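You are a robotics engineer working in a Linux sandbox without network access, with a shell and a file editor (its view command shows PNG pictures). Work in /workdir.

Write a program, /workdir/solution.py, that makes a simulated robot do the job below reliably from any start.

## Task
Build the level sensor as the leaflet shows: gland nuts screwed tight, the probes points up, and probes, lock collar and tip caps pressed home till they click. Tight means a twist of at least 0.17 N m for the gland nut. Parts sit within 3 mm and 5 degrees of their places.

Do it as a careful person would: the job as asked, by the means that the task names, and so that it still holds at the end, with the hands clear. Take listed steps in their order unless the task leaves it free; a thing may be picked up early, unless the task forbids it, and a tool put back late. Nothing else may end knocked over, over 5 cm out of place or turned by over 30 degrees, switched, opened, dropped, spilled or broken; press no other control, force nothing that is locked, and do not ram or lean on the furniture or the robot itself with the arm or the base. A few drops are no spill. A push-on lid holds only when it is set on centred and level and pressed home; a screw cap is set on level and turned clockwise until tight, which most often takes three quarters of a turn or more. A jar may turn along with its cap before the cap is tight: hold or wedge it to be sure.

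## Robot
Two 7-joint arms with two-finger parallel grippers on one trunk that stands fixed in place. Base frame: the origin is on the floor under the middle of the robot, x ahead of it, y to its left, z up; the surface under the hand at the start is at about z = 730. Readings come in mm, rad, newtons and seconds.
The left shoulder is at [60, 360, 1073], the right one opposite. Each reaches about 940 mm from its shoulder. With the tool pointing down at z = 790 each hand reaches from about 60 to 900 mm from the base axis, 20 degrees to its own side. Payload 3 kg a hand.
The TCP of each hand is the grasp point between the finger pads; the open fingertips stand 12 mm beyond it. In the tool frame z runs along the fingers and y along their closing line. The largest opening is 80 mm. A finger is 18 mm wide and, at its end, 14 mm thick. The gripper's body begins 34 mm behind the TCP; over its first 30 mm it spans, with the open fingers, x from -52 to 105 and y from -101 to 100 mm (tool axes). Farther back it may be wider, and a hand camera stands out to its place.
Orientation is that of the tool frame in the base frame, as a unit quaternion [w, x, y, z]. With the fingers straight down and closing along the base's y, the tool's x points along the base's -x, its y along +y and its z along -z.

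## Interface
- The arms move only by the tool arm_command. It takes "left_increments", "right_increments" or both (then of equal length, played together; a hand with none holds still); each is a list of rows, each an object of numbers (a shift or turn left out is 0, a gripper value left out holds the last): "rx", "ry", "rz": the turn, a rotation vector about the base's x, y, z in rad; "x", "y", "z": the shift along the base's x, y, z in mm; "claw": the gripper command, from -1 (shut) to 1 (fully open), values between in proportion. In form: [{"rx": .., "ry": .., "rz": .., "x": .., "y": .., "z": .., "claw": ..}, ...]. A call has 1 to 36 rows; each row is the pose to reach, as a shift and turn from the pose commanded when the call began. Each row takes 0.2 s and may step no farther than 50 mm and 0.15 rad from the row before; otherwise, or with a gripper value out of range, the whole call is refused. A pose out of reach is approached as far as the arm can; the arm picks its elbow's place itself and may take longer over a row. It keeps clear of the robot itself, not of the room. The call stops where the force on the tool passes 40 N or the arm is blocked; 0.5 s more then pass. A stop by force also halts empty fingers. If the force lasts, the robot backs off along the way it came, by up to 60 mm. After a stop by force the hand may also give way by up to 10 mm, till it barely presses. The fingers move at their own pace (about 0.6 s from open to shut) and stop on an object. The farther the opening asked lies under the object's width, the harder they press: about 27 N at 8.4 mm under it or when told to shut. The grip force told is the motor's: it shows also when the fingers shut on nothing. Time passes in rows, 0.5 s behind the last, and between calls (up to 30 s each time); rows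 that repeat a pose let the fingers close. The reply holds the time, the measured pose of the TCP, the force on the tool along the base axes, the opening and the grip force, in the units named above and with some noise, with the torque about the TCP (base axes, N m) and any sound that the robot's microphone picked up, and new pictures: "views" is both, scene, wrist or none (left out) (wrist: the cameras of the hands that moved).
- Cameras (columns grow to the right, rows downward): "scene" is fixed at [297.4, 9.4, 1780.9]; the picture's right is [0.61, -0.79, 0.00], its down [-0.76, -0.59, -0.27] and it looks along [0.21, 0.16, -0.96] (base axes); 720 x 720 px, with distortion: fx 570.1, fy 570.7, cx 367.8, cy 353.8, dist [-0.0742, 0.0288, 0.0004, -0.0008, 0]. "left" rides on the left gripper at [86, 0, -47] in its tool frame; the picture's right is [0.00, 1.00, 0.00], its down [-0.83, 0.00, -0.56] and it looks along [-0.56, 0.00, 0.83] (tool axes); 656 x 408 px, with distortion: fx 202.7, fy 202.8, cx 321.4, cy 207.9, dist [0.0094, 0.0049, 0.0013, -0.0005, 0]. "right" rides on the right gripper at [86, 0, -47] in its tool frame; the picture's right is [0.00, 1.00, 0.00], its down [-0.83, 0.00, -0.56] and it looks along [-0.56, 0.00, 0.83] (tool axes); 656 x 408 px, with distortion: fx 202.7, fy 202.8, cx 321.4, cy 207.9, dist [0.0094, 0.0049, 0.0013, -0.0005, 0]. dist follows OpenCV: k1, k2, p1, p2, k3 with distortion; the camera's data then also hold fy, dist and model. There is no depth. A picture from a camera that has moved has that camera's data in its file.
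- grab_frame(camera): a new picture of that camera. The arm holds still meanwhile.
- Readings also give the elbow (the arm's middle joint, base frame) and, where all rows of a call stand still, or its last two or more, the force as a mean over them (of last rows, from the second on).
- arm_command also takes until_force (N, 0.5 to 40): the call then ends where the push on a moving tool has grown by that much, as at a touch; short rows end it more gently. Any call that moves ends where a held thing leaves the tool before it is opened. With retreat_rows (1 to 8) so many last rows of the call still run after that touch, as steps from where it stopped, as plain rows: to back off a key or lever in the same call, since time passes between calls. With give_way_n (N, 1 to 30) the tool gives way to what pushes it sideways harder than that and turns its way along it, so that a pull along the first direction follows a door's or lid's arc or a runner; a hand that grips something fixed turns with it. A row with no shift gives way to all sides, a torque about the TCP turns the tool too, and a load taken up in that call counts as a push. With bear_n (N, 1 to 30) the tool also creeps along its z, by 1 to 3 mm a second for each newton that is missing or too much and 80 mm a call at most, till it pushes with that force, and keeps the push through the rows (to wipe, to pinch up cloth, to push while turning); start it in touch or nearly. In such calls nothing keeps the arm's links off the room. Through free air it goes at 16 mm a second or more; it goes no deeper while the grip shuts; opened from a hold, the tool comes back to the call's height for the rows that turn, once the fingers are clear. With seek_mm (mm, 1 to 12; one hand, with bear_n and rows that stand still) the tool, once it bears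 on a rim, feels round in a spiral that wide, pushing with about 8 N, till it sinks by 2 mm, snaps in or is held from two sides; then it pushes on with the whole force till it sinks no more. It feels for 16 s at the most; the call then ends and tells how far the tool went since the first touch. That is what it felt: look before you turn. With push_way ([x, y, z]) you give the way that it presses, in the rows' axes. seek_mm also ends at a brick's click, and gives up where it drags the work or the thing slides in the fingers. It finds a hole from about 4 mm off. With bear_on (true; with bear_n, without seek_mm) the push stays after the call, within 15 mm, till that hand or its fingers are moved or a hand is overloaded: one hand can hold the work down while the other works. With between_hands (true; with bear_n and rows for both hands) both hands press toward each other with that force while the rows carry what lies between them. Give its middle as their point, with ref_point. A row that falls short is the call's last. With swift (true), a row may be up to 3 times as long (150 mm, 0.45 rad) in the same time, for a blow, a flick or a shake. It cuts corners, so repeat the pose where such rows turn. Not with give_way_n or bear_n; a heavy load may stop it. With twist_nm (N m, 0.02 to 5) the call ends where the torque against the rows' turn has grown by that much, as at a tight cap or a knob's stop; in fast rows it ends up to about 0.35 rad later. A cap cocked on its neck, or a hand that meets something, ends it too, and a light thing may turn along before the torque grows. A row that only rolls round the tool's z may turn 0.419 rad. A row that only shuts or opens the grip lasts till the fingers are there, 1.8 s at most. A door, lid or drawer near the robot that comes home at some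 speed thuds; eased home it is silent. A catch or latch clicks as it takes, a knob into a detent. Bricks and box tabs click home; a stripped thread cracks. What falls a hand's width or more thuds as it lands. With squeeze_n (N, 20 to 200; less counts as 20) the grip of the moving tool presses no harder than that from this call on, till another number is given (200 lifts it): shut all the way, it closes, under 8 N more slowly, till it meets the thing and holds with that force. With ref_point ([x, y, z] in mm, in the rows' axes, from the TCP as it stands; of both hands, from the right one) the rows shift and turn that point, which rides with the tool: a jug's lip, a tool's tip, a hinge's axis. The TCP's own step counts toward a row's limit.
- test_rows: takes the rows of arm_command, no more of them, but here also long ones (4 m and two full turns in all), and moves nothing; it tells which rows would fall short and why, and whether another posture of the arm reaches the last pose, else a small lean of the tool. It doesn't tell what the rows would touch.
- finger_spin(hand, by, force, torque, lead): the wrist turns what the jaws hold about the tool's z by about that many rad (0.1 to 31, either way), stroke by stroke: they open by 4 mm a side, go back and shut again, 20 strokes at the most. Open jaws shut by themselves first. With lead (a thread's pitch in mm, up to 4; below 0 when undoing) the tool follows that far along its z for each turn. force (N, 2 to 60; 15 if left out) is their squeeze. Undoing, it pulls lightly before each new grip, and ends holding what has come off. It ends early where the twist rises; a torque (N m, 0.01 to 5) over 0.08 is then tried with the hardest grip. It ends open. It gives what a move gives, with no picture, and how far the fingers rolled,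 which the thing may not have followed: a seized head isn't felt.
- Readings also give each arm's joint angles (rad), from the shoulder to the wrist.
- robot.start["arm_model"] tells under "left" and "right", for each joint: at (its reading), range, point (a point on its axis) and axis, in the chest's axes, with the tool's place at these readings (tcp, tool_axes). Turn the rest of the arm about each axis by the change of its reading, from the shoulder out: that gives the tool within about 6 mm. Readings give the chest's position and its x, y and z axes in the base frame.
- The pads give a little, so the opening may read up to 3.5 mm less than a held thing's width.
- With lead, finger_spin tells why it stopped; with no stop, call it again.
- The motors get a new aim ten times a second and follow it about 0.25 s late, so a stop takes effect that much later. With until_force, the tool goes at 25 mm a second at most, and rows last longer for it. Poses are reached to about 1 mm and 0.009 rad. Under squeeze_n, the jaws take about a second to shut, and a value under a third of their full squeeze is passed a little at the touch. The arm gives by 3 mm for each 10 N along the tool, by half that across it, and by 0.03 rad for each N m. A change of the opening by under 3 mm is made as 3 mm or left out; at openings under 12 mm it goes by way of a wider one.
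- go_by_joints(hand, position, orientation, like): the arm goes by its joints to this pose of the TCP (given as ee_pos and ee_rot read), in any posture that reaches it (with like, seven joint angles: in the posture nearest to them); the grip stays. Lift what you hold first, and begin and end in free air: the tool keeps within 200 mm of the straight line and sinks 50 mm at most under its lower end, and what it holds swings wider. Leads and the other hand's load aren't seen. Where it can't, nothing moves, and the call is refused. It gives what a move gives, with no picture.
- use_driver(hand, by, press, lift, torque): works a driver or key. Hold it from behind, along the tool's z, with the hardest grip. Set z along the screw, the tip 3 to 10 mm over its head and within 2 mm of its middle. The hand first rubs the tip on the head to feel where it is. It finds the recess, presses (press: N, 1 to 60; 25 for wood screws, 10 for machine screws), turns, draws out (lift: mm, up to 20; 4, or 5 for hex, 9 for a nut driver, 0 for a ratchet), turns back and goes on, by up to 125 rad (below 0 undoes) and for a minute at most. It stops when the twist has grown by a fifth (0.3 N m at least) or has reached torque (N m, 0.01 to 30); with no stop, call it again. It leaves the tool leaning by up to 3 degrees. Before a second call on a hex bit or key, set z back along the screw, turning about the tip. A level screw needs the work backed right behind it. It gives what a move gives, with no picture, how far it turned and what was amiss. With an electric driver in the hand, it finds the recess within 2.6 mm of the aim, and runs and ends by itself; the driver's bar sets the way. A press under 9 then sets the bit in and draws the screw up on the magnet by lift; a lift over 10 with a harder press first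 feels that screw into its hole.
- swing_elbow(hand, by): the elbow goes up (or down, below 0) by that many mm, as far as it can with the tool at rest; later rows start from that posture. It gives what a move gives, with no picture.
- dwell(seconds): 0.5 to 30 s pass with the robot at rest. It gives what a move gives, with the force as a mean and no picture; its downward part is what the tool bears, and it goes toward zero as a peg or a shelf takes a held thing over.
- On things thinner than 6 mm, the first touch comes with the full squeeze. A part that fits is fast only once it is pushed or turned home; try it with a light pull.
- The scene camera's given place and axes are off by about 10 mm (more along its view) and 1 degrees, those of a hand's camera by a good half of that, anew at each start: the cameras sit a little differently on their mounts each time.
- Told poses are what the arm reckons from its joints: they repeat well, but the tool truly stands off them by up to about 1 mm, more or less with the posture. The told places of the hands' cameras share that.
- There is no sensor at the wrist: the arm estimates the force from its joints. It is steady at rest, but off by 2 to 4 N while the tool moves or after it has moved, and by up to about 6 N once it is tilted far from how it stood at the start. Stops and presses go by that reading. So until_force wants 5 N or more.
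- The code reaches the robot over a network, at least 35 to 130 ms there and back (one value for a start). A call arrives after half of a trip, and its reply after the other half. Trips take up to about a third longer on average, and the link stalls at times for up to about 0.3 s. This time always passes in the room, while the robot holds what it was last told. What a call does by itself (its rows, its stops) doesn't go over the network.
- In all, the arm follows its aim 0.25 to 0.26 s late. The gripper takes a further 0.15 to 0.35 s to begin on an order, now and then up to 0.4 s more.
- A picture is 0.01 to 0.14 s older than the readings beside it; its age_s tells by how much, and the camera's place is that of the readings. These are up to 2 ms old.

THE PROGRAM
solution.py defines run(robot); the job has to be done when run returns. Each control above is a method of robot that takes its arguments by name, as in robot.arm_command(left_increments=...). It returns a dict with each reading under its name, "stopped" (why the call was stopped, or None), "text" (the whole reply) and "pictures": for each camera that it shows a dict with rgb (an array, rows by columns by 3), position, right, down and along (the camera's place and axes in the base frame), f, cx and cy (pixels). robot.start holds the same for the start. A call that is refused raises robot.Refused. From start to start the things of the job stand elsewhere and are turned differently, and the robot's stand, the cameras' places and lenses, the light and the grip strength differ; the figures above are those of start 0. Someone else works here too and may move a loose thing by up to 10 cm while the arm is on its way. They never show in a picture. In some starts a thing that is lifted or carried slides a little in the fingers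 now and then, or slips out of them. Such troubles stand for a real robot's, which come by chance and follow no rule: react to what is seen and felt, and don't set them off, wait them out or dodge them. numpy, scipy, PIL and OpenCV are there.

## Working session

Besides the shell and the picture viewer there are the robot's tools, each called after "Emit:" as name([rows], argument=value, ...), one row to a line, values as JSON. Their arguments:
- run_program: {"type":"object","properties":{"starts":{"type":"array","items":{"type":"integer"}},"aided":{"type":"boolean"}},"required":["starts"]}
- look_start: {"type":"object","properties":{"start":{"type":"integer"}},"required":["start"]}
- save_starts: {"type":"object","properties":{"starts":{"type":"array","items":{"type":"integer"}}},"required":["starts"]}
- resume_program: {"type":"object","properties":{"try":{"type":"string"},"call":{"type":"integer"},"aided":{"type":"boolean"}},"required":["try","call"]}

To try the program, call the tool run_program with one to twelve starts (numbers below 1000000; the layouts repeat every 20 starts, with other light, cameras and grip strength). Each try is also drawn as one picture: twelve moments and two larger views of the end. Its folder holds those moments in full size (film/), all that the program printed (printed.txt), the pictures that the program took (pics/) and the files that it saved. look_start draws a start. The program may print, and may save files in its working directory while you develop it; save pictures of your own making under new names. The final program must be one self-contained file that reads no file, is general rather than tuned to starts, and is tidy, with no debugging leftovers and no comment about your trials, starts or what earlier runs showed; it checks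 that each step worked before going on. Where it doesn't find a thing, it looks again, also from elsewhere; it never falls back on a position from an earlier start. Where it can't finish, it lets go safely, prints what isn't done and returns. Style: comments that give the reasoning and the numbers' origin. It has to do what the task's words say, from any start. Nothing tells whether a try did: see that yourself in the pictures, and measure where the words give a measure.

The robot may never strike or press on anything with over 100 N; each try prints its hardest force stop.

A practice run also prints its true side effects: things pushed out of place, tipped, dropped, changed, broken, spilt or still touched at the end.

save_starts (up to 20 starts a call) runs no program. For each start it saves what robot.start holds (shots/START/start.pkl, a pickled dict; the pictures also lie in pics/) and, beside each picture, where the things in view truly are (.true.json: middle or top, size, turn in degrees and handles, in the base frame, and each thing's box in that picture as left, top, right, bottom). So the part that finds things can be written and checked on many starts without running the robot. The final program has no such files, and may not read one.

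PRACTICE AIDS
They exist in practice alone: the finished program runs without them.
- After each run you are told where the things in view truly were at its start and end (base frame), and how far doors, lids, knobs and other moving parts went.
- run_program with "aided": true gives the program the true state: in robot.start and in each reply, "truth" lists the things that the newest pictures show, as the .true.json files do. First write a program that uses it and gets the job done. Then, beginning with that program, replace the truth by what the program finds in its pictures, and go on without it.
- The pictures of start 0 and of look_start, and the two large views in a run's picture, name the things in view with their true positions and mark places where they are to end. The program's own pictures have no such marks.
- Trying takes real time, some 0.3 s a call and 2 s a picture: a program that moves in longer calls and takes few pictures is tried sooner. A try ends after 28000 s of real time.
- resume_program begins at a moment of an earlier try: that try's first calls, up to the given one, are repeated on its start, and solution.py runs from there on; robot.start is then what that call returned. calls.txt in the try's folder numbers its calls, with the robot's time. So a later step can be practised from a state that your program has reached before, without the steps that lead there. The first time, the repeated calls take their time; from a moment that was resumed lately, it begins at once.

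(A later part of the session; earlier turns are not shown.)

```bash
cd /workdir; cat src/30_things.py src/40_scene.py
```

```text
# ---------------------------------------------------------------------------
# The kit. Sizes are measured on the parts. Each shape has its origin in the
# middle of its foot, with x along its length and z up as it is built in.
# ---------------------------------------------------------------------------

TABLE = 730.
PITCH = 46.          # from stud to stud
BOARD_HEIGHT = 9.
SUPPORT_TOP = 21.    # over the table: gasket, plate and spacer wait on two ribs each
LEAFLET_LEAN = 29.


class Shape:
    """Convex solids, each (points, material), of which the first is the body. Solids of no
    material are only obstacles. Holes are rings of points in the top or the foot. `hold`
    is the height at which the middle of the pads takes the thing from above."""

    def __init__(self, name, solids, holes=(), hold=0., reversible=False):
        self.name, self.solids, self.holes, self.hold, self.reversible = name, solids, holes, hold, reversible
        body, self.material = solids[0]
        self.length, self.width, self.height = np.ptp(body, axis=0)
        self.round = abs(self.length - self.width) < 1
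        self.size = max(self.length, self.height)
        self.small = self.size < 30
        self.waist = body[body[:, 0] > self.length / 2 - 0.1, 2].max()   # up to here it has its full width
        self.skin = slab(self.length, self.width, (0, self.height), step=6)
        self.bulk = [points for points, _ in solids]
        self.outlined = [solid for solid in solids if solid[1]]


def turned(name, material, profile, holes, hold, reversible=False):
    return Shape(name, [(lathe(profile), material)], [lathe([hole]) for hole in holes], hold, reversible)


def bar(name, material, length, width, height, bore, hold):
    return Shape(name, [(slab(length, width, (0, height)), material)],
                 [lathe([(bore, height)], (k * PITCH, 0)) for k in (-1, 0, 1)], hold)


def board(name, fittings):
    return Shape(name, [(slab(260, 250, (0, BOARD_HEIGHT)), 'wood')] + fittings)


def ribs(x, y, length):
    return [(slab(length, 9, (BOARD_HEIGHT, SUPPORT_TOP), (x, y + side * 23)), None) for side in (-1, 1)]


def pins(radius, height, places, material='black'):
    return [(rod(radius, (BOARD_HEIGHT, BOARD_HEIGHT + height), at), material) for at in places]


HEAD = Shape('sensor head', [(slab(155.5, 75.3, (0.5, 43.5)), 'blue'), (slab(20, 20, (12, 32), (87, 0)), None)]
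             + [(rod(6, (44, 63.5), (k * PITCH, 0), 20), 'stud') for k in (-1, 0, 1)], hold=34)
GASKET = bar('gasket', 'rust', 136, 40, 4, bore=6.6, hold=5)
PLATE = bar('mounting plate', 'steel', 184, 50, 5, bore=6.6, hold=5)
PLATE.outlined = [(slab(184, 50, (4.7, 5)), 'steel')]   # its sides mirror what it lies on
SPACER = bar('spacer bar', 'white', 116, 22, 9, bore=2.6, hold=7)
NUT = turned('gland nut', 'brass', [(11.8, 0), (11.8, 14), (10.7, 18)], [(2.9, 18), (6.2, 0)], hold=14)
PROBE = turned('probe', 'steel', [(2, 0), (2, 191.5), (0.45, 199)], [], hold=176)
SLEEVES = {colour: turned(colour + ' sleeve', colour, [(5.8, 0), (5.8, 122)], [(2.5, 122), (2.5, 0)], 114, True)
           for colour in ('yellow', 'red', 'green')}
COLLAR = turned('lock collar', 'orange', [(7.8, 0), (7.8, 10)], [(2.3, 10), (2.3, 0)], 10, True)
CAP = turned('tip cap', 'black', [(5.8, 0), (5.8, 19.5), (3.8, 22)], [], hold=15)

# What the two boards hold in fixed slots, as (shape, x, y, height over the table).
ROD_SLOTS = [(GASKET, -62, 0, SUPPORT_TOP), (PLATE, 10, 0, SUPPORT_TOP)] + [(PROBE, 85, y, 13) for y in (-15, 35, 85)]
SLEEVE_SLOTS = [(SPACER, 20, 40, SUPPORT_TOP)] + [
    (SLEEVES[colour], 90, y, BOARD_HEIGHT) for colour, y in (('green', 20), ('yellow', -35), ('red', -90))]
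ROD_BOARD = board('board of the probes', ribs(-62, 0, 50) + ribs(10, 0, 60)
                  + [(slab(25, 129.3, (BOARD_HEIGHT, 43.2), (85.2, 35)), 'black')])
SLEEVE_BOARD = board('board of the sleeves', ribs(20, 40, 32) + pins(5, 6.5, [(-72, y) for y in (90, 40, -10)])
                     + pins(1.7, 8.5, [(-72, -59), (-72, -99), (-25, -99), (20, -58)], None)
                     + pins(2, 50, [slot[1:3] for slot in SLEEVE_SLOTS[1:]], None))
SLOTS = {ROD_BOARD: ROD_SLOTS, SLEEVE_BOARD: SLEEVE_SLOTS}

# An A3 sheet that leans back; as an obstacle it is a flight of steps.
LEAFLET = Shape('leaflet', [(carry(frame(tilt=LEAFLET_LEAN), slab(0.1, 420, (0, 301))), 'white')])
LEAFLET.bulk = [block((z * np.tan(np.radians(LEAFLET_LEAN)) - 3, 200), (-214, 214), (0, z + 4))
                for z in range(0, 263, 4)]


class Seat(namedtuple('Seat', 'shape stud foot mouth fastening')):
    """Where a part goes. The studs count -1, 0, 1 toward the cable gland.
    Over the table, the part's foot first meets the work at `mouth` and ends at `foot`."""

    def __str__(self):
        which = ('on the outer stud', 'in the middle', 'at the cable gland')[self.stud + 1]
        return f'{self.shape.name} {which}' if self.shape.round else self.shape.name


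# The leaflet's steps. The heights add up from the head's top at 44, its studs' at 64
# and the probes' points at 234.5.
STUDS = (1, 0, -1)
SEATS = ([Seat(GASKET, 0, 44, 64, 'lay'), Seat(PLATE, 0, 48, 64, 'lay')]
         + [Seat(NUT, stud, 53, 64, 'screw') for stud in STUDS]
         + [Seat(PROBE, stud, 35.5, 71, 'click') for stud in STUDS]
         + [Seat(SLEEVES[colour], stud, 71, 234.5, 'lay')
            for colour, stud in (('yellow', -1), ('red', 0), ('green', 1))]
         + [Seat(SPACER, 0, 193, 234.5, 'lay'), Seat(COLLAR, 0, 203, 234.5, 'click')]
         + [Seat(CAP, stud, 219.5, 234.5, 'click') for stud in STUDS])


class Part:
    """A thing and where it is believed to be."""

    def __init__(self, shape, pose):
        self.shape, self.pose = shape, pose
        self.failed = []      # the hands with which a go at it has failed
        self.sought = False   # whether it has been looked for since it went astray

    @property
    def foot(self):
        return self.pose[:3, 3]

    @property
    def axis(self):
        return self.pose[:3, 2]

    @property
    def middle(self):
        return carry(self.pose, (0, 0, self.shape.height / 2))

    @property
    def stands_tall(self):
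        return self.shape.round and not self.shape.small and abs(self.axis[2]) > 0.95

    @property
    def solids(self):
        return [carry(self.pose, points) for points, _ in self.shape.solids]

    def contains(self, point, margin=0.):
        sides = np.array([self.shape.length, self.shape.width, self.shape.height])
        return (np.abs((point - self.middle) @ self.pose[:3, :3]) < sides / 2 + margin).all()

    def end_for_end(self):
        return Part(self.shape, self.pose @ frame((0, 0, self.shape.height), tilt=180))

    def outlines_from(self, view):
        """The (points, material) that have an outline in this view. A hole seen at a slant has none."""
        eye = carry(inverse(self.pose), view.camera()[:3, 3])
        facing = [hole for hole in self.shape.holes
                  if (eye - hole[0])[2] * np.sign(hole[0, 2] - 1) > 0.4 * np.linalg.norm(eye - hole[0])]
        return self.shape.outlined + [(hole, 'hole') for hole in facing]


def resting(shape, place, ground, yaw, tilt=0.):
    """A part with its middle over `place` and its lowest point on the ground."""
    lift = abs(np.cos(np.radians(tilt))) * shape.height / 2 + np.sin(np.radians(tilt)) * shape.width / 2
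    return Part(shape, frame((*place[:2], ground + lift), yaw, tilt) @ frame((0, 0, -shape.height / 2)))


# ---------------------------------------------------------------------------
# The scene: all that is known to be on the table.
# ---------------------------------------------------------------------------

Fit = namedtuple('Fit', 'part score')

SEEN = 0.4   # fits to the real parts score 0.5 to 0.8, fits to anything else under 0.35


class Scene:
    def __init__(self):
        self.boards, self.parts = [], []
        self.astray = []   # parts that were dropped, or weren't seen where they had been
        self.table = np.array([[-2e3, -2e3], [2e3, 2e3]])   # its near right and far left corner

    def lose(self, part):
        self.parts.remove(part)
        self.astray.append(part)
        part.sought = False

    def regain(self, part, pose):
        self.astray = [other for other in self.astray if other is not part]
        self.parts = [other for other in self.parts if other is not part] + [part]
        part.pose = pose

    def move_board(self, plank, pose):
        """Put a board in another place, along with what stands on it."""
        change = pose @ inverse(plank.pose)
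        for part in self.parts + self.astray:
            if (np.abs(carry(inverse(plank.pose), part.middle)[:2]) < (130, 125)).all():
                part.pose = change @ part.pose
        plank.pose = pose

    def within_room(self, points):
        """Walls stand behind and left of the table, and a rack right of its far half."""
        (near, right), far_left = self.table
        in_rack = (points[:, 0] > near + 380) & (points[:, 1] < right)
        return not ((points[:, :2] > far_left - 10).any() or in_rack.any())

    def ground(self, without=()):
        """The relief of all that is broad enough for a part to rest on."""
        broad = [thing for thing in self.boards + self.parts
                 if not thing.shape.round and thing.shape is not LEAFLET and thing not in without]
        return Relief([thing.solids[0] for thing in broad], 0.5)

    def on_table(self, points):
        return ((points[..., :2] > self.table[0] + 8) & (points[..., :2] < self.table[1])).all(-1)

    def solids(self, without=()):
        """The convex pieces that block the view. The thin pins don't, and parts may stand on them."""
        return ([solid for each in self.boards for solid in each.solids[1:] if np.ptp(solid[:, 0]) > 5]
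                + [solid for part in self.parts if part not in without for solid in part.solids])

    def relief(self, margin, without=()):
        unseen = [part for part in self.astray if part.stands_tall]   # they may well be there all the same
        return Relief([carry(thing.pose, points) for thing in self.boards + self.parts + unseen
                       if thing not in without for points in thing.shape.bulk], margin)

    def masks(self, part, views, without=()):
        """For each view, the pixels where nothing is in front of the part."""
        solids, masks = self.solids(without), []
        for view in views:
            eye = view.camera()[:3, 3]
            masks.append(view.clear_of([solid for solid in solids if hides(solid, part, eye)]))
        return masks

    def fit(self, part, views, doubt, masks=None, pivot=None, reaches=(6, 3, 2, 2)):
        """Move a copy of the part onto its edges in the views. `doubt` is how far it may
        shift along and turn about the axes of `pivot`; those of the base if left out."""
        masks = masks or self.masks(part, views, [part])
        pivot = frame(part.middle) if pivot is None else pivot
        local = inverse(pivot) @ part.pose
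        drawn = {view: part.outlines_from(view) for view in views}

        def outlines(x, view):
            pose = pivot @ nudge(x) @ local
            return [(view.project(carry(pose, points)), material) for points, material in drawn[view]]

        x, on_edges = adjust(outlines, doubt, views, masks, reaches)
        moved = Part(part.shape, pivot @ nudge(x) @ local)
        return Fit(moved, on_edges * np.sqrt((streak if part.shape is PROBE else contrast)(moved, views, masks)))

    def slots(self, plank):
        """The parts as they stand on a board before anything has been taken from it."""
        return [Part(shape, plank.pose @ frame(place, 90)) for shape, *place in SLOTS[plank.shape]]

    def discover(self, shape, middle, reach, views, count):
        """Up to `count` things of this shape that the scene doesn't hold yet."""
        spots = self.spots(shape, middle, reach, views, 2 * count + 1)
        spots += [[part] for plank in self.boards for part in self.slots(plank)
                  if part.shape is shape and apart(part.middle, middle) < reach]
        found, ground = [], self.ground()
        for part, score in sorted((self.best(guesses, views) for guesses in spots), key=lambda fit: -fit.score):
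            known = any(other.contains(part.middle, 5 * (other.shape is shape))
                        for other in self.parts + found if other.shape is not LEAFLET)
            possible = self.on_table(part.middle) and part.middle[2] > ground.at(part.middle) - 2
            if score > SEEN and possible and not known:
                found.append(part)
        return found[:count]

    def spots(self, shape, middle, reach, views, count, without=()):
        """Where the colour of this shape gathers, as lists of the poses that it may have there."""
        alike = [part.solids[0] for part in self.parts if part not in without and part.shape in (shape, LEAFLET)]
        if shape is CAP:
            alike += [solid for plank in self.boards for solid, (_, material) in zip(plank.solids, plank.shape.solids)
                      if material == 'black']
        masks, ground = [view.clear_of(alike) for view in views], self.ground(without)
        if not shape.small and shape is not HEAD:
            return [[part] for part in self.hunt(shape, middle, reach, views, masks, count, without)]

        if shape is HEAD:   # slanting views smear it out; where all of them agree, it is
            chart = Chart(middle, reach, 4)
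            layer = np.mean([chart.of('blue', TABLE + z, views, masks) for z in (4, 22, 40)], 0) ** 2
            found = chart.peaks(lambda yaw: chart.cover(layer, yaw, HEAD.length, HEAD.width), range(0, 180, 5), 15, count)
            return [[resting(HEAD, place, TABLE, yaw)] for score, place, yaw in found if score > 0.12]

        chart = Chart(middle, reach, 2)
        layer = chart.of(shape.material, ground.at(chart.xy) + shape.width / 2, views, masks)
        found = chart.peaks(lambda yaw: chart.patch(layer, yaw, 0.9 * shape.size, 0.9 * shape.width, 6),
                            range(0, 180, 15), 15, count)
        return [[resting(shape, place, ground.at(place), *attitude)
                 for attitude in [(0, 0), (0, 180), *itertools.product(yaw + np.arange(0, 360, 45), (45, 90))]]
                for score, place, yaw in found if score > 0.12]

    def hunt(self, shape, middle, reach, views, masks, count, without):
        """A long thing may lean any way. Lay it through pairs of points that have its colour, and
        let the best of these trials climb to where the colour is on its body and not round it."""
        material, chance = 'glint' if shape is PROBE else shape.material, np.random.default_rng(0)
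        rim = np.array([shape.size / 2 + 6, shape.width / 2 + 4, 0])
        body = block((0.48 * -shape.size, 0.48 * shape.size), np.array([-0.3, 0.3]) * shape.width, (0, 0), 9)
        halo = block(*np.c_[-rim, rim], 9)
        halo, props = halo[(np.abs(halo[:, :2]) > rim[:2] - 0.1).any(1)], self.relief(3, without)
        ground = self.ground(without)

        def colour(points):
            possible = (points[..., 2] > ground.at(points) - 2) & self.on_table(points)
            return np.where(possible, likeness(material, points, views, masks), -0.3)

        def merit(places, turns):
            on, around = (places[:, None] + np.einsum('nij,mj->nmi', turns.as_matrix(), each) for each in (body, halo))
            afloat = (on[..., 2] - props.at(on)).min(1) - shape.width / 2
            return colour(on).mean(1) - likeness(material, around, views, masks).mean(1) - ramp(afloat, 2, 60)

        points = chance.uniform((-reach, -reach, 0), (reach, reach, 1), (1000, 1000, 3)) + (*middle[:2], 0)
        points[..., 2] = ground.at(points) + 0.5 * shape.size * points[..., 2] ** 2   # most of a thing lies low
        points = points.reshape(-1, 3)[np.argsort(-colour(points).ravel())[:1200]]
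        first, second = points[chance.integers(len(points), size=(2, 20000))]
        x, y, z = (second - first).T
        turns = Rotation.from_euler('ZYX', np.c_[np.arctan2(y, x), -np.arctan2(z, np.hypot(x, y)),
                                                 chance.uniform(-1.6, 1.6, len(x))])
        places = (first + second) / 2
        order = np.argsort(-merit(places, turns))
        order = order[np.sort(np.unique(np.round(places[order] / 25), axis=0, return_index=True)[1])[:30]]
        places, turns = places[order], turns[order]
        for scale in np.geomspace(1, 0.15, 12):
            steps = scale * chance.normal(0, (25, 1 + shape.width / 8, 4, 0.5, 0.06, 0.06), (len(order), 60, 6))
            steps *= chance.random(steps.shape) < 0.5
            steps[:, 0], parents = 0, np.repeat(np.arange(len(order)), 60)
            shifts, twists = np.split(steps.reshape(-1, 6), 2, axis=1)
            places = places[parents] + turns[parents].apply(shifts)
            turns = turns[parents] * Rotation.from_rotvec(twists)
            merits = merit(places, turns)
            order = merits.reshape(-1, 60).argmax(1) + 60 * np.arange(len(order))
            places, turns, merits = places[order], turns[order], merits[order]

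        found = []
        for index in np.argsort(-merits):
            pose = pose_of(places[index], turns[int(index)].as_matrix())
            pose = pose @ frame(tilt=90) if shape.round else pose @ frame(roll=180 * (pose[2, 2] < 0))
            part = Part(shape, pose @ frame((0, 0, -shape.height / 2)))
            if merits[index] > 0.15 and all(np.linalg.norm(part.middle - other.middle) > 25 for other in found):
                found.append(part)
        return found[:count]

    def best(self, guesses, views, without=()):
        """The best fit that comes of these guesses at one thing."""
        shape = guesses[0].shape
        masks = self.masks(guesses[0], views, without)
        tipping = 20 if shape.small else 6
        doubt = (4, 4, 4, tipping, tipping, 20)
        if shape is PROBE and guesses[0].stands_tall:   # it leans in its holder, and is easily taken for a line near it
            guesses = [Part(shape, guess.pose @ nudge(np.array([0, 0, 0, *lean, 0])))
                       for guess in guesses for lean in itertools.product((0, -1, 1), repeat=2)]
            doubt = (2, 2, 0, 1, 1, 0)
        fits = [self.fit(guess, views, doubt, masks, reaches=(7, 4, 3) if shape.width < 30 else (12, 8, 5, 3))
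                for guess in guesses]
        fits = [self.fit(fit.part, views, doubt, masks, reaches=(4, 3, 2, 2))
                for fit in sorted(fits, key=lambda fit: -fit.score)[:3]]
        best = max(fits, key=lambda fit: fit.score)
        if best.part.stands_tall:
            return best

        # Most things stand or lie level; the pictures have to show it clearly if one doesn't.
        fits = [best] + [self.fit(best.part.end_for_end(), views, doubt, masks, reaches=(3, 2, 2))] * shape.round
        ranked = [(fit.score, fit) for fit in fits]
        ground = self.ground(without) if shape.small else self.relief(0.5, without)
        for part in [fit.part for fit in fits] + guesses * (len(guesses) == 1):
            tilt = 90 * round(tilt_of(part.pose) / 90) * shape.round
            under = ground.at(part.middle + (not shape.small) * 0.6 * (carry(part.pose, shape.skin) - part.middle))
            level = resting(shape, part.middle, under[under < part.middle[2] + 4].max(initial=TABLE),
                            bearing(part.axis if shape.round else part.pose[:, 0]), tilt)
            fit = self.fit(level, views, (3, 3, 0.7, 0, 0, 10), masks, reaches=(4, 3, 2, 2))
            if abs(fit.part.middle[2] - level.middle[2]) < 2.5:
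                fit.part.pose[2, 3] = level.pose[2, 3]
            ranked.append((fit.score + ((0.06, 0.04, 0)[tilt // 90] if shape.round else 0.1), fit))
        ground = self.ground(without)
        return max(ranked, key=lambda pair: pair[0] - (pair[1].part.middle[2] < ground.at(pair[1].part.middle) - 2))[1]


def hides(solid, part, eye):
    """Whether the solid is in front of the part: it is on the eye's side of the plane that parts them best."""
    own = part.solids[0]
    ring = np.array([heading(yaw) for yaw in range(0, 360, 15)])
    normals = np.vstack([UP, -UP, ring, (ring if part.shape.round else ring[:, ::-1]) @ part.pose[:3, :3].T])
    near, far = (solid @ normals.T).min(0), (own @ normals.T).max(0)
    best = np.argmax(near - far)
    if near[best] - far[best] < -2.5:   # one is threaded through the other
        return np.ptp(solid[:, :2], axis=0).max() > np.ptp(own[:, :2], axis=0).max() and part.shape is not PROBE
    return eye @ normals[best] > far[best]


def contrast(part, views, masks):
    """How much more the part's colour shows on its body than just around it, from 0 to 1."""
    inside, around = [], []
    for view, mask in zip(views, masks):
        zones = np.zeros_like(mask)
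        view.paint(zones, part.solids[0], 1, rim=3)
        view.paint(zones, part.solids[0], 2)
        inside.append(view.look(part.shape.material)[zones * mask == 2])
        around.append(view.look(part.shape.material)[zones * mask == 1])
    inside, around = np.concatenate(inside), np.concatenate(around)
    return max(inside.mean() - around.mean(), 0) if len(inside) and len(around) else 0


def streak(part, views, masks):
    """A probe mirrors its surroundings and has no colour of its own. This tells how
    much of it differs in the same way from what is on its left and on its right."""
    axis = carry(part.pose, np.outer(spread(0, part.shape.height - 8, 3), UP))
    differences = []
    for view, mask in zip(views, masks):
        pixels = view.project(axis)
        sight = axis - view.camera()[:3, 3]
        aside = np.cross(sight, part.axis)
        aside = view.project(axis + aside / np.linalg.norm(aside, axis=1)[:, None] * part.shape.width / 2) - pixels
        aside *= 1 + 2 / np.maximum(np.linalg.norm(aside, axis=1), 0.1)[:, None]   # two pixels beyond its edge
        on, left, right = (view.colours(pixels + side * aside) for side in (0, -1, 1))
        differences.append(((on - left) * (on - right)).sum(1)[sample(mask, pixels) > 0])
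    differences = np.concatenate(differences)
    return ramp(differences, 20, 150).sum() / max(len(differences), 15)


class Relief:
    """The height of the things over each mm of the table, widened by a margin. A hand that
    is above it can also come and go straight up."""

    CORNER, SIZE = np.array([0, -700]), np.array([1200, 1800])

    def __init__(self, solids, margin):
        self.top = np.full(self.SIZE, TABLE, np.float32)
        for solid in sorted(solids, key=lambda solid: solid[:, 2].max()):
            hull = cv2.convexHull(np.round((solid[:, :2] - self.CORNER)[:, ::-1] * 8).astype(np.int32))
            cv2.fillConvexPoly(self.top, hull, solid[:, 2].max(), cv2.LINE_8, 3)
            cv2.polylines(self.top, [hull], True, solid[:, 2].max(), round(2 * margin), cv2.LINE_8, 3)

    def at(self, points):
        cells = np.clip(np.round(points[..., :2] - self.CORNER).astype(int), 0, self.SIZE - 1)
        return self.top[cells[..., 0], cells[..., 1]]

    def depth_of(self, points):
        return np.max(self.at(points) - points[:, 2])


# Palm, plug, camera and wrist in tool axes, as points so close that no probe slips between them.
HAND_BOXES = (((-32, 32), (-103, 103), (-160, -34)), ((-53, -25), (-21, 21), (-110, -44)),
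              ((25, 106), (-24, 24), (-110, -34)), ((-60, 60), (-60, 60), (-270, -160)))
HAND_BODY, HAND_CORNERS = (np.vstack([block(*box, step) for box in HAND_BOXES]) for step in (6, 300))


@lru_cache(maxsize=None)
def finger_points(gap):
    return np.vstack([block(*box, 3) for box in finger_boxes(gap)])


class Clearance:
    """Tells how far a hand has to be raised to be clear of the scene. Its body,
    which is known less well than the fingers, keeps a wider margin."""

    def __init__(self, scene, margin, without=()):
        self.near, self.wide = (scene.relief(each, without) for each in (margin, margin + min(margin + 1, 6)))

    def lift(self, stance, gaps, load=()):
        pose = stance.pose
        points = np.vstack([finger_points(round(gap)) for gap in gaps] + [np.reshape(load, (-1, 3))])
        return max(self.near.depth_of(carry(pose, points)) + 0.7, self.wide.depth_of(carry(pose, HAND_BODY)) + 3)
```

```bash
cd /workdir; cat src/50_hand.py src/60_survey.py
```

```text
# ---------------------------------------------------------------------------
# The hands.
# ---------------------------------------------------------------------------

class Mishap(Exception):
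    """Something went wrong that another go may put right."""

    weight = 1   # how many goes it counts for


class NoWay(Mishap):
    """None of the ways to do something is clear and in reach."""


class NotFound(Mishap):
    """A thing is nowhere on the table."""

    weight = 6


class Link:
    """The robot, its newest readings, and how often a click fit was heard to take or to come loose."""

    def __init__(self, robot):
        self.robot, self.reading, self.snaps, self.pops = robot, robot.start, 0, 0

    def call(self, control, **arguments):
        try:
            self.reading = getattr(self.robot, control)(**arguments)
        except self.robot.Refused as refusal:
            raise Mishap(f'the robot refused a move: {refusal}') from None
        heard = str(self.reading.get('heard', ''))
        self.snaps, self.pops = self.snaps + heard.count('snap'), self.pops + heard.count('pop')
        return self.reading['stopped']


# One way to do something: the stance to go to, one that has to be in reach from
# there, the opening to arrive with and the width that the fingers will shut on.
Choice = namedtuple('Choice', 'cost stance then gap width', defaults=(None, None, None))


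class Hand:
    WIDE = 80.
    SPAN = 712.   # from the shoulder to the wrist; the stretched arm makes 719

    def __init__(self, link, scene, side):
        self.link, self.scene, self.side = link, scene, side
        self.leftward = 1 if side == 'left' else -1
        self.shoulder = np.array(link.reading['chest position']) + (60, 360 * self.leftward, 0)
        self.rest = np.array([330., 90 + 470 * self.leftward, 1100.])   # out of the other hand's way
        self.easy_joints = list(link.reading[side + '_joint angles'])
        self.lens = Lens(link.reading['pictures'][side])
        self.margin = 30.   # until the camera is calibrated, things may stand 15 mm off
        self.load = self.grip = self.load_width = None   # the part in the fingers and its pose in tool axes
        self.offers = 0                                  # how often it has been brought to its seat in this grip

    @property
    def tool(self):
        w, *xyz = self.link.reading[self.side + '_ee_rot']
        return pose_of(self.link.reading[self.side + '_ee_pos'], Rotation.from_quat([*xyz, w]).as_matrix())

    @property
    def gap(self):
        return self.link.reading[self.side + '_finger_gap']

    @property
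    def push(self):
        return self.link.reading[self.side + '_ft_force'][2]

    @property
    def stance(self):
        return self.wound(Stance.of(self.tool))

    @property
    def load_points(self):
        return carry(self.grip, self.load.shape.skin) if self.load else ()

    def twist(self, stance):
        """How far the last joint is from the middle of its range, which runs 164 degrees each way."""
        return wrap(stance.yaw - bearing(stance.place - self.shoulder) + 45 * self.leftward)

    def wound(self, stance):
        """The same pose, with the whole turns of its yaw as the wrist has them."""
        return stance._replace(yaw=bearing(stance.place - self.shoulder) - 45 * self.leftward + self.twist(stance))

    def strain(self, stance):
        """A cost for stances near the limits of the arm or the room. The wrist is 207 mm
        behind the TCP and 88 mm aside; upper arm and forearm are 327 and 393 mm long."""
        pose = stance.pose
        along = pose[:3, 2]
        wrist = stance.place - 207 * along - self.shoulder
        aside = wrist - (wrist @ along) * along
        wrist -= 88 * aside / np.linalg.norm(aside)
        span, twist = np.linalg.norm(wrist), abs(self.twist(stance))
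        if not 200 < span < self.SPAN or twist > 150 or not self.scene.within_room(carry(pose, HAND_CORNERS)):
            return np.inf
        # With the elbow up, the wrist bends only one way from straight: down and toward the robot.
        dip = np.degrees(np.arccos(wrist[2] / span) + np.arccos((span ** 2 + 393 ** 2 - 327 ** 2) / (786 * span)))
        bend = along @ frame(yaw=bearing(wrist), tilt=dip + 12)[:3, 0]
        return (0.5 * max(span - self.SPAN + 25, 0) + 0.02 * twist + 0.2 * max(twist - 120, 0)
                + 100 * max(0.1 - bend, 0))

    def rows(self, path):
        start, last, rows = self.tool, np.zeros(3), []
        for stance in path:
            turn = Rotation.from_matrix(stance.pose[:3, :3] @ start[:3, :3].T).as_rotvec()
            if np.linalg.norm(turn - last) > np.pi:   # past half a turn, the vector would jump
                turn *= 1 - 2 * np.pi / np.linalg.norm(turn)
            last = turn
            rows.append(dict(zip(('x', 'y', 'z', 'rx', 'ry', 'rz'), [*(stance.place - start[:3, 3]), *turn])))
        return rows

    def send(self, rows, **options):
        """Play rows. With until_force, tells whether they ended at a touch; any other stop is a mishap."""
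        rows = [{name: float(value) for name, value in row.items()} for row in rows]
        stopped = self.link.call('arm_command', **{self.side + '_increments': rows}, **options)
        upset = stopped and 'until_force' not in options
        if self.load:
            self.load.pose = self.tool @ self.grip
            if upset:
                self.link.call('dwell', seconds=1.5)   # for the fingers to close, if they are empty
            if not self.shut_on(self.load_width):
                lost, self.load = self.load, None
                self.scene.lose(lost)
                raise Mishap(f'the {lost.shape.name} slipped out of the fingers')
        if upset:
            raise Mishap(f'the {self.side} arm was stopped: {stopped}')
        return bool(stopped)

    def shut_on(self, width):
        return abs(self.gap + 0.5 - width) < 2   # the pads give by about 0.5 mm

    def open(self, gap):
        if abs(self.gap - gap) > 1.5:
            self.send([{'claw': min(gap, self.WIDE) / 40 - 1}])

    def take(self, part, width):
        self.send([{'claw': -1}])
        if not self.shut_on(width):
            found = self.gap
            self.open(max(found, width) + 8)
            raise Mishap(f'the fingers shut to {found:.1f} mm, which is not the {part.shape.name}')
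        grip = inverse(self.tool) @ part.pose
        if part.shape is not HEAD and abs(grip[1, 2]) < 0.5:   # flat pads centre a thing and turn it parallel
            grip = frame((grip[0, 3], 0, grip[2, 3]), tilt=np.degrees(np.arctan2(grip[0, 2], grip[2, 2])))
        self.load, self.grip, self.load_width, self.offers = part, grip, width, 0
        part.pose = self.tool @ grip

    def regrip(self, pose):
        """Take note that the load sits otherwise in the fingers."""
        self.load.pose, self.grip = pose, inverse(self.tool) @ pose

    def release(self):
        self.load = None
        self.open(self.load_width + 9)

    def follow(self, *stances, pace=40.):
        """Go through these stances, `pace` mm to a row; tells whether the arm got there."""
        path = path_through([self.stance, *map(self.wound, stances)], pace, 7)
        for first in range(0, len(path), 35):
            stretch = path[first:first + 35]
            rows = self.rows(stretch)
            self.send(rows + rows[-1:])
            short = inverse(self.tool) @ stretch[-1].pose
            if np.linalg.norm(short[:3, 3]) > 8 or Rotation.from_matrix(short[:3, :3]).magnitude() > 0.06:
                return False
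        return True

    def move(self, stance, pace):
        if not self.follow(stance, pace=pace):
            raise NoWay(f'the {self.side} arm fell short')

    def settle(self, miss):
        """Shift till miss() is nought. The arm falls short of a small step, so it may take some goes."""
        for _ in range(3):
            if np.linalg.norm(miss()) > 0.3:
                self.send([dict(zip('xyz', miss()))] * 2)

    def rise(self, by):
        if by > 0.1:
            self.send([{'z': z} for z in spread(0, by, 15)[1:]])

    def lower(self, by, force, pace=4.):
        """Go straight down till the push has grown by `force`; tells whether it did."""
        return by > 0.1 and self.send([{'z': -z} for z in spread(0, by, max(pace, by / 35))[1:]], until_force=force)

    def route(self, goal, gap, room):
        """The way across from over the start to over the goal, no higher than the things on it call for.
        A load is kept low, so that it hasn't far to fall, but over any small part that may have strayed."""
        start, goal = self.stance, self.wound(goal)
        inner = [start, goal]
        if abs(goal.yaw - start.yaw) > 20:   # a hand that leans far can't swing round, nor one near a wall
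            inner = [end._replace(lean=np.clip(end.lean, -35, 35)) for end in inner]
            if not all(self.scene.within_room(carry(step.pose, HAND_CORNERS)) for step in path_through(inner, 30, 10)):
                inner = [end._replace(place=np.r_[np.clip(end.place[:2], *self.scene.table + ((0, 220), (-220, -220))),
                                                  end.place[2]]) for end in inner]
        corners = [end.raised(-end.place[2]) for end in (start, *inner, goal)]
        steps, load = [corners[0], *path_through(corners, 12, 4)], self.load_points
        needs = np.array([room.lift(step, [gap], load) + 8 for step in steps])
        needs[0] = room.lift(steps[0], [self.gap, (self.gap + gap) / 2, gap], load) + 8
        ends = np.maximum([start.place[2], goal.place[2]], needs[[0, -1]])
        if self.load:
            needs[[0, -1]] = ends
            needs = np.maximum(needs, [TABLE + 32 - carry(step.pose, load)[:, 2].min() for step in steps])
            away = np.abs(np.subtract.outer(*[np.arange(len(steps))] * 2))
            heights = (needs - 18 * np.maximum(away - 2, 0)).max(1)   # it climbs steeply, and is up two steps early
        else:
            heights = np.linspace(*np.maximum(ends, needs.max()), len(steps))
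        return [step.raised(height) for step, height in zip(steps, heights)]

    def reaches(self, way, ends):
        path = [way[0], *path_through(way, 90, 20)[-33:], *map(self.wound, ends)]
        rows = [{name: float(value) for name, value in row.items()} for row in self.rows(path)]
        return 'fall short' not in self.link.robot.test_rows(**{self.side + '_increments': rows})['text']

    def travel(self, choices, untangled=False):
        """Go by the cheapest of the choices that the arm can follow through, and return it."""
        room, failed = Clearance(self.scene, self.margin, [self.load]), []
        for choice in sorted((each for each in choices if each.cost < np.inf), key=lambda each: each.cost):
            goal, gap = choice.stance, choice.gap or self.gap
            if len(failed) > 20 or any(np.abs(goal.pose - other.pose)[:3, :3].max() < 0.1
                                       and apart(goal.place, other.place) < 30 for other in failed):
                continue
            way = self.route(goal, gap, room)
            if self.reaches(way, [goal, choice.then or goal]):
                self.rise(way[0].place[2] - self.stance.place[2])
                self.open(gap)
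                # The way down is so slow that a hit would stay under 100 N.
                if self.follow(*way[1:], pace=25 if self.load else 40) and (
                        way[-1].place[2] < goal.place[2] + 0.5 or self.follow(goal, pace=14)):
                    self.raise_elbow()
                    return choice
            failed.append(goal)
        if failed and not untangled:
            self.untangle()
            return self.travel(choices, untangled=True)
        raise NoWay(f'the {self.side} arm found no way to where it has to go')

    def raise_elbow(self):
        """Left to itself the elbow drifts sideways, where the wall and the tall parts are."""
        aside = heading(bearing(carry(self.tool, (0, 0, -207)) - self.shoulder) + 90)
        if abs((self.link.reading[self.side + '_elbow'] - self.shoulder) @ aside) > 160:
            with suppress(Mishap):
                self.link.call('swing_elbow', hand=self.side, by=250)

    def untangle(self):
        """Get back to a posture like the first. The move may sag by 50 mm, and the leaflet is 265 mm high."""
        height = TABLE + 340 + (self.load.shape.size if self.load else 0) / 2
        self.rise(height - self.stance.place[2])
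        if self.stance.place[2] > height - 20:
            self.link.call('go_by_joints', hand=self.side, position=[*map(float, self.rest[:2]), float(height + 30)],
                           orientation=[0, 0, 1, 0], like=self.easy_joints)

    def park(self):
        if apart(self.stance.place, self.rest) > 20:
            self.travel([Choice(abs(yaw), Stance(self.rest, yaw)) for yaw in (0, -45, 45)])

    def look(self):
        picture = self.link.robot.grab_frame(camera=self.side)['pictures'][self.side]
        return View(picture, self.lens, self.tool, self.gap)

    def look_round(self, target, count, rise=25., without=(), best_slant=30.):
        """Pictures of a place from different sides, as near as the surroundings allow. `rise` is the
        least height of the TCP over it. A slant of 30 degrees shows top and side, in the picture's middle."""
        gap, load = self.gap if self.load else self.WIDE, self.load_points
        room, blocking = Clearance(self.scene, self.margin, [self.load]), self.scene.relief(2, [self.load, *without])
        choices = []
        for yaw, ahead in itertools.product(range(0, 360, 15), (130, 70, 25, -20, -70)):
            stance = Stance(target + heading(yaw) * ahead + UP * rise, yaw)
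            stance = self.wound(stance.raised(max(room.lift(stance, [gap], load) + 9, 0)))
            sight = carry(stance.pose, (86, 0, -47)) - target
            slant = np.degrees(np.arctan2(86 - ahead, sight[2]))
            hidden = blocking.depth_of(target + np.linspace(0.15, 1, 60)[:, None] * sight) > 0
            cost = 0.3 * np.linalg.norm(sight) + abs(slant - best_slant) + 80 * hidden + self.strain(stance)
            choices.append(Choice(cost, stance, gap=gap))

        views, yaws = [], []
        for _ in range(count):
            def further_cost(yaw):
                alike = sum(max(75 - abs(wrap(yaw - used)), 0) for used in yaws)
                return 1.5 * alike + 0.1 * abs(yaw - self.stance.yaw)
            chosen = self.travel([each._replace(cost=each.cost + further_cost(each.stance.yaw)) for each in choices])
            yaws.append(chosen.stance.yaw)
            views.append(self.look())
        return views


# ---------------------------------------------------------------------------
# Taking stock: cameras, boards, leaflet and loose parts.
# ---------------------------------------------------------------------------

def balance_white(view):
    """Set the camera's gains by the green of the table."""
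    chart = Chart((600, 200), 200, 8)
    pixels = view.project(np.dstack([chart.xy, np.full(chart.xy.shape[:2], TABLE)]))
    colours = np.stack([sample(view.raw[..., i], pixels) for i in range(3)], -1)[sample(view.clear_of(), pixels) > 0]
    green = colours[colours[:, 1] > colours[:, ::2].max(1)]
    if len(green) < 100:
        raise Mishap('the table is not in sight')
    view.lens.gain = TABLE_RGB / np.median(green, 0)
    view.balance()


def find_boards(views):
    """The board of the probes, on the left, and that of the sleeves."""
    chart, masks = Chart((600, 200), 750, 5), [view.clear_of() for view in views]
    layer = chart.of('wood', TABLE + BOARD_HEIGHT, views, masks) - chart.of('table', TABLE, views, masks)
    found = chart.peaks(lambda yaw: chart.patch(layer, yaw, 260, 250, 20), np.arange(-32, 33, 4), 250, 2)
    if found[1][0] < 0.6:   # a board on the bare table would score 2
        raise Mishap('the two boards are not in sight')
    return [Part(shape, frame((*place, TABLE), yaw))
            for shape, (_, place, yaw) in zip((ROD_BOARD, SLEEVE_BOARD), sorted(found, key=lambda peak: -peak[1][1]))]


def find_leaflet(scene, views):
    """At each height the sheet is a white line, further back the higher it is; under and over it there is none."""
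    chart, masks = Chart((750, 250), 450, 8), [view.clear_of() for view in views]
    layers = {z: chart.of('white', TABLE + z, views, masks, unseen=0.4) for z in (-15, 15, 70, 130, 190, 248, 280)}

    def score(yaw):
        total = 0
        for z, layer in layers.items():
            back = z * np.tan(np.radians(LEAFLET_LEAN))
            line = chart.cover(layer, yaw, 8, 420, back)
            beyond_ends = 8 * chart.cover(layer, yaw, 8, 480, back) - 7 * line
            total = total + (line - beyond_ends if 0 < z < LEAFLET.height else -line)
        return total

    _, place, yaw = chart.peaks(score, np.arange(-45, 46, 3), 100)[0]
    fit = scene.fit(Part(LEAFLET, frame((*place, TABLE), yaw)), views, (15, 15, 0, 0, 0, 4), masks,
                    reaches=(10, 6, 4, 3, 3))
    if fit.score < 0.25:
        raise Mishap('the leaflet is not in sight')
    return fit.part


def calibrate(plank, views):
    """Find the camera's true mount and the board's true place at once: only the right mount puts the
    board in the same place from all sides, and the pads where they are. Returns the board's pose."""
    def placed(x):
        return plank.pose @ frame(x[6:9], x[9])

    def outlines(x, view):
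        pads = [block((-9, 9), side * (view.gap / 2 + np.array([0.1, 9.2])), (-5.5, 9.3)) for side in (-1, 1)]
        return ([(view.project(carry(placed(x), plank.shape.solids[0][0]), x[:6]), 'wood')]
                + [(view.project(carry(view.tool, pad), x[:6]), 'black') for pad in pads])

    x, on_edges = adjust(outlines, (6, 6, 9, 0.8, 0.8, 0.8, 12, 12, 1, 3), views,
                         [view.clear_of(fingers=False) for view in views], reaches=(24, 14, 8, 4, 2, 2))
    if on_edges < 0.55:
        raise Mishap(f'the outline of the {plank.shape.name} does not fit')
    views[0].lens.mount = x[:6]
    return plank.pose @ frame((x[6], x[7], 0), x[9])


def with_gland_ahead(head, views):
    """The head's body is the same both ways round; the black cable gland tells its ends apart."""
    ways = [head.pose, head.pose @ frame(yaw=180)]
    blackness = []
    for pose in ways:
        body, gland = Part(HEAD, pose).solids[:2]
        seen = [np.zeros(0)]
        for view in views:
            zone = np.zeros(view.light.shape, np.uint8)
            view.paint(zone, gland, 1)
            seen.append(view.look('black')[zone * view.clear_of([body]) > 0])
        seen = np.concatenate(seen)
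        blackness.append(seen.mean() if len(seen) > 40 else 0.2)
    if abs(blackness[0] - blackness[1]) < 0.13:
        raise Mishap('the cable gland is not in sight')
    return ways[np.argmax(blackness)]


class Tabletop:
    """Where the bare table is, for finding room to put things."""

    def __init__(self, scene, views, head):
        self.scene, self.chart = scene, Chart((600, 250), 800, 5)
        self.cells = np.dstack([self.chart.xy, np.zeros(self.chart.xy.shape[:2])])
        solids = scene.solids()
        green = self.chart.of('table', TABLE, views, [view.clear_of(solids) for view in views]) > 0.5
        inner = self.chart.xy[cv2.erode(np.uint8(green), np.ones((5, 5))) > 0]   # 10 mm in, and free of specks
        self.corners = np.percentile(inner, (0.3, 99.7), 0) + ((-10,), (10,))
        under_things = Relief([solid for part in scene.parts if part.shape.small or part is head
                               for solid in part.solids], 25).at(self.cells) > TABLE
        self.bare = cv2.morphologyEx(np.uint8(green | under_things), cv2.MORPH_CLOSE, np.ones((3, 3))) > 0

    def room(self, without):
        """For each cell, how far it is to the end of the bare table, and to anything that stands up."""
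        top = self.scene.relief(3, without).at(self.cells)
        return [self.chart.step * cv2.distanceTransform(np.uint8(free), cv2.DIST_L2, 5)
                for free in (self.bare & (top <= TABLE), top <= TABLE + BOARD_HEIGHT)]

    def distance(self, place):
        return np.linalg.norm(self.chart.xy - place[:2], axis=2)

    def least_along(self, layer, yaw, length):
        """The least value of the layer along a line through each cell."""
        half = length / 2 / self.chart.step
        line = np.zeros((2 * int(half) + 3,) * 2, np.uint8)
        ends = [tuple(int(round(int(half) + 1 + side * half * value)) for value in heading(yaw)[1::-1])
                for side in (-1, 1)]
        return cv2.erode(layer, cv2.line(line, *ends, 1))


class Crew:
    """Both hands with their cameras. It finds things, and keeps the scene up to date."""

    def __init__(self, robot):
        self.link, self.scene = Link(robot), Scene()
        self.hands = self.left, self.right = [Hand(self.link, self.scene, side) for side in ('left', 'right')]
        self.hand = self.left   # only one hand is over the table at a time
        self.tabletop = None
        self.overlooks = 0

    def turn_to(self, hand):
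        self.hand = hand
        (self.right if hand is self.left else self.left).park()
        return hand

    def hand_for(self, place):
        """The nearer hand; the right one takes a wider share, as the boards stand left of the middle."""
        return self.right if apart(place, self.right.shoulder) < apart(place, self.left.shoulder) + 90 else self.left

    @property
    def elsewhere(self):
        """A shift that makes each new search look from other places."""
        return 50 * heading(100 * self.overlooks) * (self.overlooks > 1)

    def overlook(self):
        """A picture from each hand, high over its half of the table."""
        self.overlooks, views = self.overlooks + 1, []
        for hand, y in sorted(zip(self.hands, (420, -130)), key=lambda pair: pair[0] is not self.hand):
            hand.travel([Choice(0, Stance(self.elsewhere + (400, y, 1110), 0), gap=Hand.WIDE)])
            views.append(hand.look())
        return views

    def survey(self):
        """Calibrate the cameras and take stock. Returns the sensor head."""
        scene = self.scene
        scene.boards, scene.parts, scene.astray = [], [], []
        overviews = self.overlook()
        for view in overviews:
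            balance_white(view)
        scene.boards = find_boards(overviews)
        scene.parts = [find_leaflet(scene, overviews)]

        views = overviews[:]
        for hand, plank in zip((self.right, self.left), scene.boards[::-1]):
            scene.parts += scene.slots(plank)
            close = self.turn_to(hand).look_round(plank.middle, 4, 160 + 15 * self.overlooks, scene.parts + [plank])
            scene.move_board(plank, calibrate(plank, close))
            hand.margin = 12.
            views += close
            for shape, count in ((NUT, 3), (COLLAR, 1), (CAP, 3)) if plank.shape is SLEEVE_BOARD else ():
                found = scene.discover(shape, plank.middle, 240, close, count)
                scene.parts += found
                scene.astray += [Part(shape, plank.pose) for _ in range(count - len(found))]
        scene.parts[0] = find_leaflet(scene, overviews)
        for head in scene.discover(HEAD, (scene.boards[0].middle + scene.boards[1].middle) / 2, 400, views, 1):
            scene.parts.append(head)
            self.tabletop = Tabletop(scene, views, head)
            scene.table = self.tabletop.corners
            return head
        raise Mishap('the sensor head is not in sight')

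    def check_boards(self):
        """The boards are loose, too."""
        views = self.overlook()
        for plank, rough in zip(self.scene.boards, find_boards(views)):
            fit = self.scene.fit(rough, views, (8, 8, 0, 0, 0, 3), [view.clear_of() for view in views],
                                 reaches=(8, 4, 2, 2))
            if fit.score > SEEN and np.abs(fit.part.solids[0] - plank.solids[0]).max() > 5:
                self.scene.move_board(plank, fit.part.pose)

    def search(self, part, everywhere):
        """Look for a part that has gone astray round the place where it was last, and then, if
        asked, all over the table. Tells whether it was found."""
        scene, shape, last = self.scene, part.shape, part.pose
        self.check_boards()
        (front, right), (_, left) = scene.table
        grid = itertools.product((front + 120, front + 360), spread(right + 130, left - 130, 250))
        further = sorted(grid, key=lambda place: apart(place, part.middle)) if everywhere else []
        for place in [part.middle[:2], *further]:
            place = np.array([*place, TABLE + 10]) + self.elsewhere * everywhere
            try:
                views = self.turn_to(self.hand_for(place)).look_round(place, 4, 140 + shape.size / 2, best_slant=18)
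            except NoWay:
                continue
            for found in scene.discover(shape, place, 160 + shape.size / 2, views, 2):
                scene.regain(part, found.pose)
                if self.examine(part):
                    return True
                part.pose = last
        part.sought = True
        return False

    def examine(self, part):
        """Measure from close by how a part lies. Tells whether it is there; if not, it counts as astray."""
        shape, scene, hand = part.shape, self.scene, self.turn_to(self.hand_for(part.middle))
        top = part.middle + UP * part.stands_tall * (shape.height / 2 - 40)
        extent = np.ptp(part.solids[0][:, :2], axis=0).max()
        views = hand.look_round(top, 3 if shape.round else 2, 25 + 30 * part.stands_tall + extent / 3, [part])
        guesses = [part] + sum(scene.spots(shape, part.middle, 30, views, 1, [part]) if shape.small else [], [])
        fit = scene.best(guesses, views, [part])
        if fit.score < SEEN or apart(fit.part.middle, part.middle) > 35:
            scene.lose(part)
            return False
        part.pose = fit.part.pose
        if shape is PROBE and not part.stands_tall:
            self.find_point(part)
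        return True

    def find_point(self, probe):
        """Which end of a fallen probe is the pointed one shows only from close by."""
        ends = [probe.pose @ frame(UP * z) for z in (0, PROBE.height)]
        views = [view for end in ends for view in self.hand.look_round(end[:3, 3], 2, 22, [probe])]
        masks = self.scene.masks(probe, views, [probe])
        for view, mask in zip(views, masks):
            view.paint(mask, carry(probe.pose, rod(10, (22, PROBE.height - 22))), 0)
        fits = [self.scene.fit(way, views, (0.5, 0.5, 3, 0.3, 0.3, 0), masks, way.pose @ frame(UP * 100), (6, 4, 2, 2))
                for way in (probe, probe.end_for_end())]
        probe.pose = max(fits, key=lambda fit: fit.score).part.pose
```

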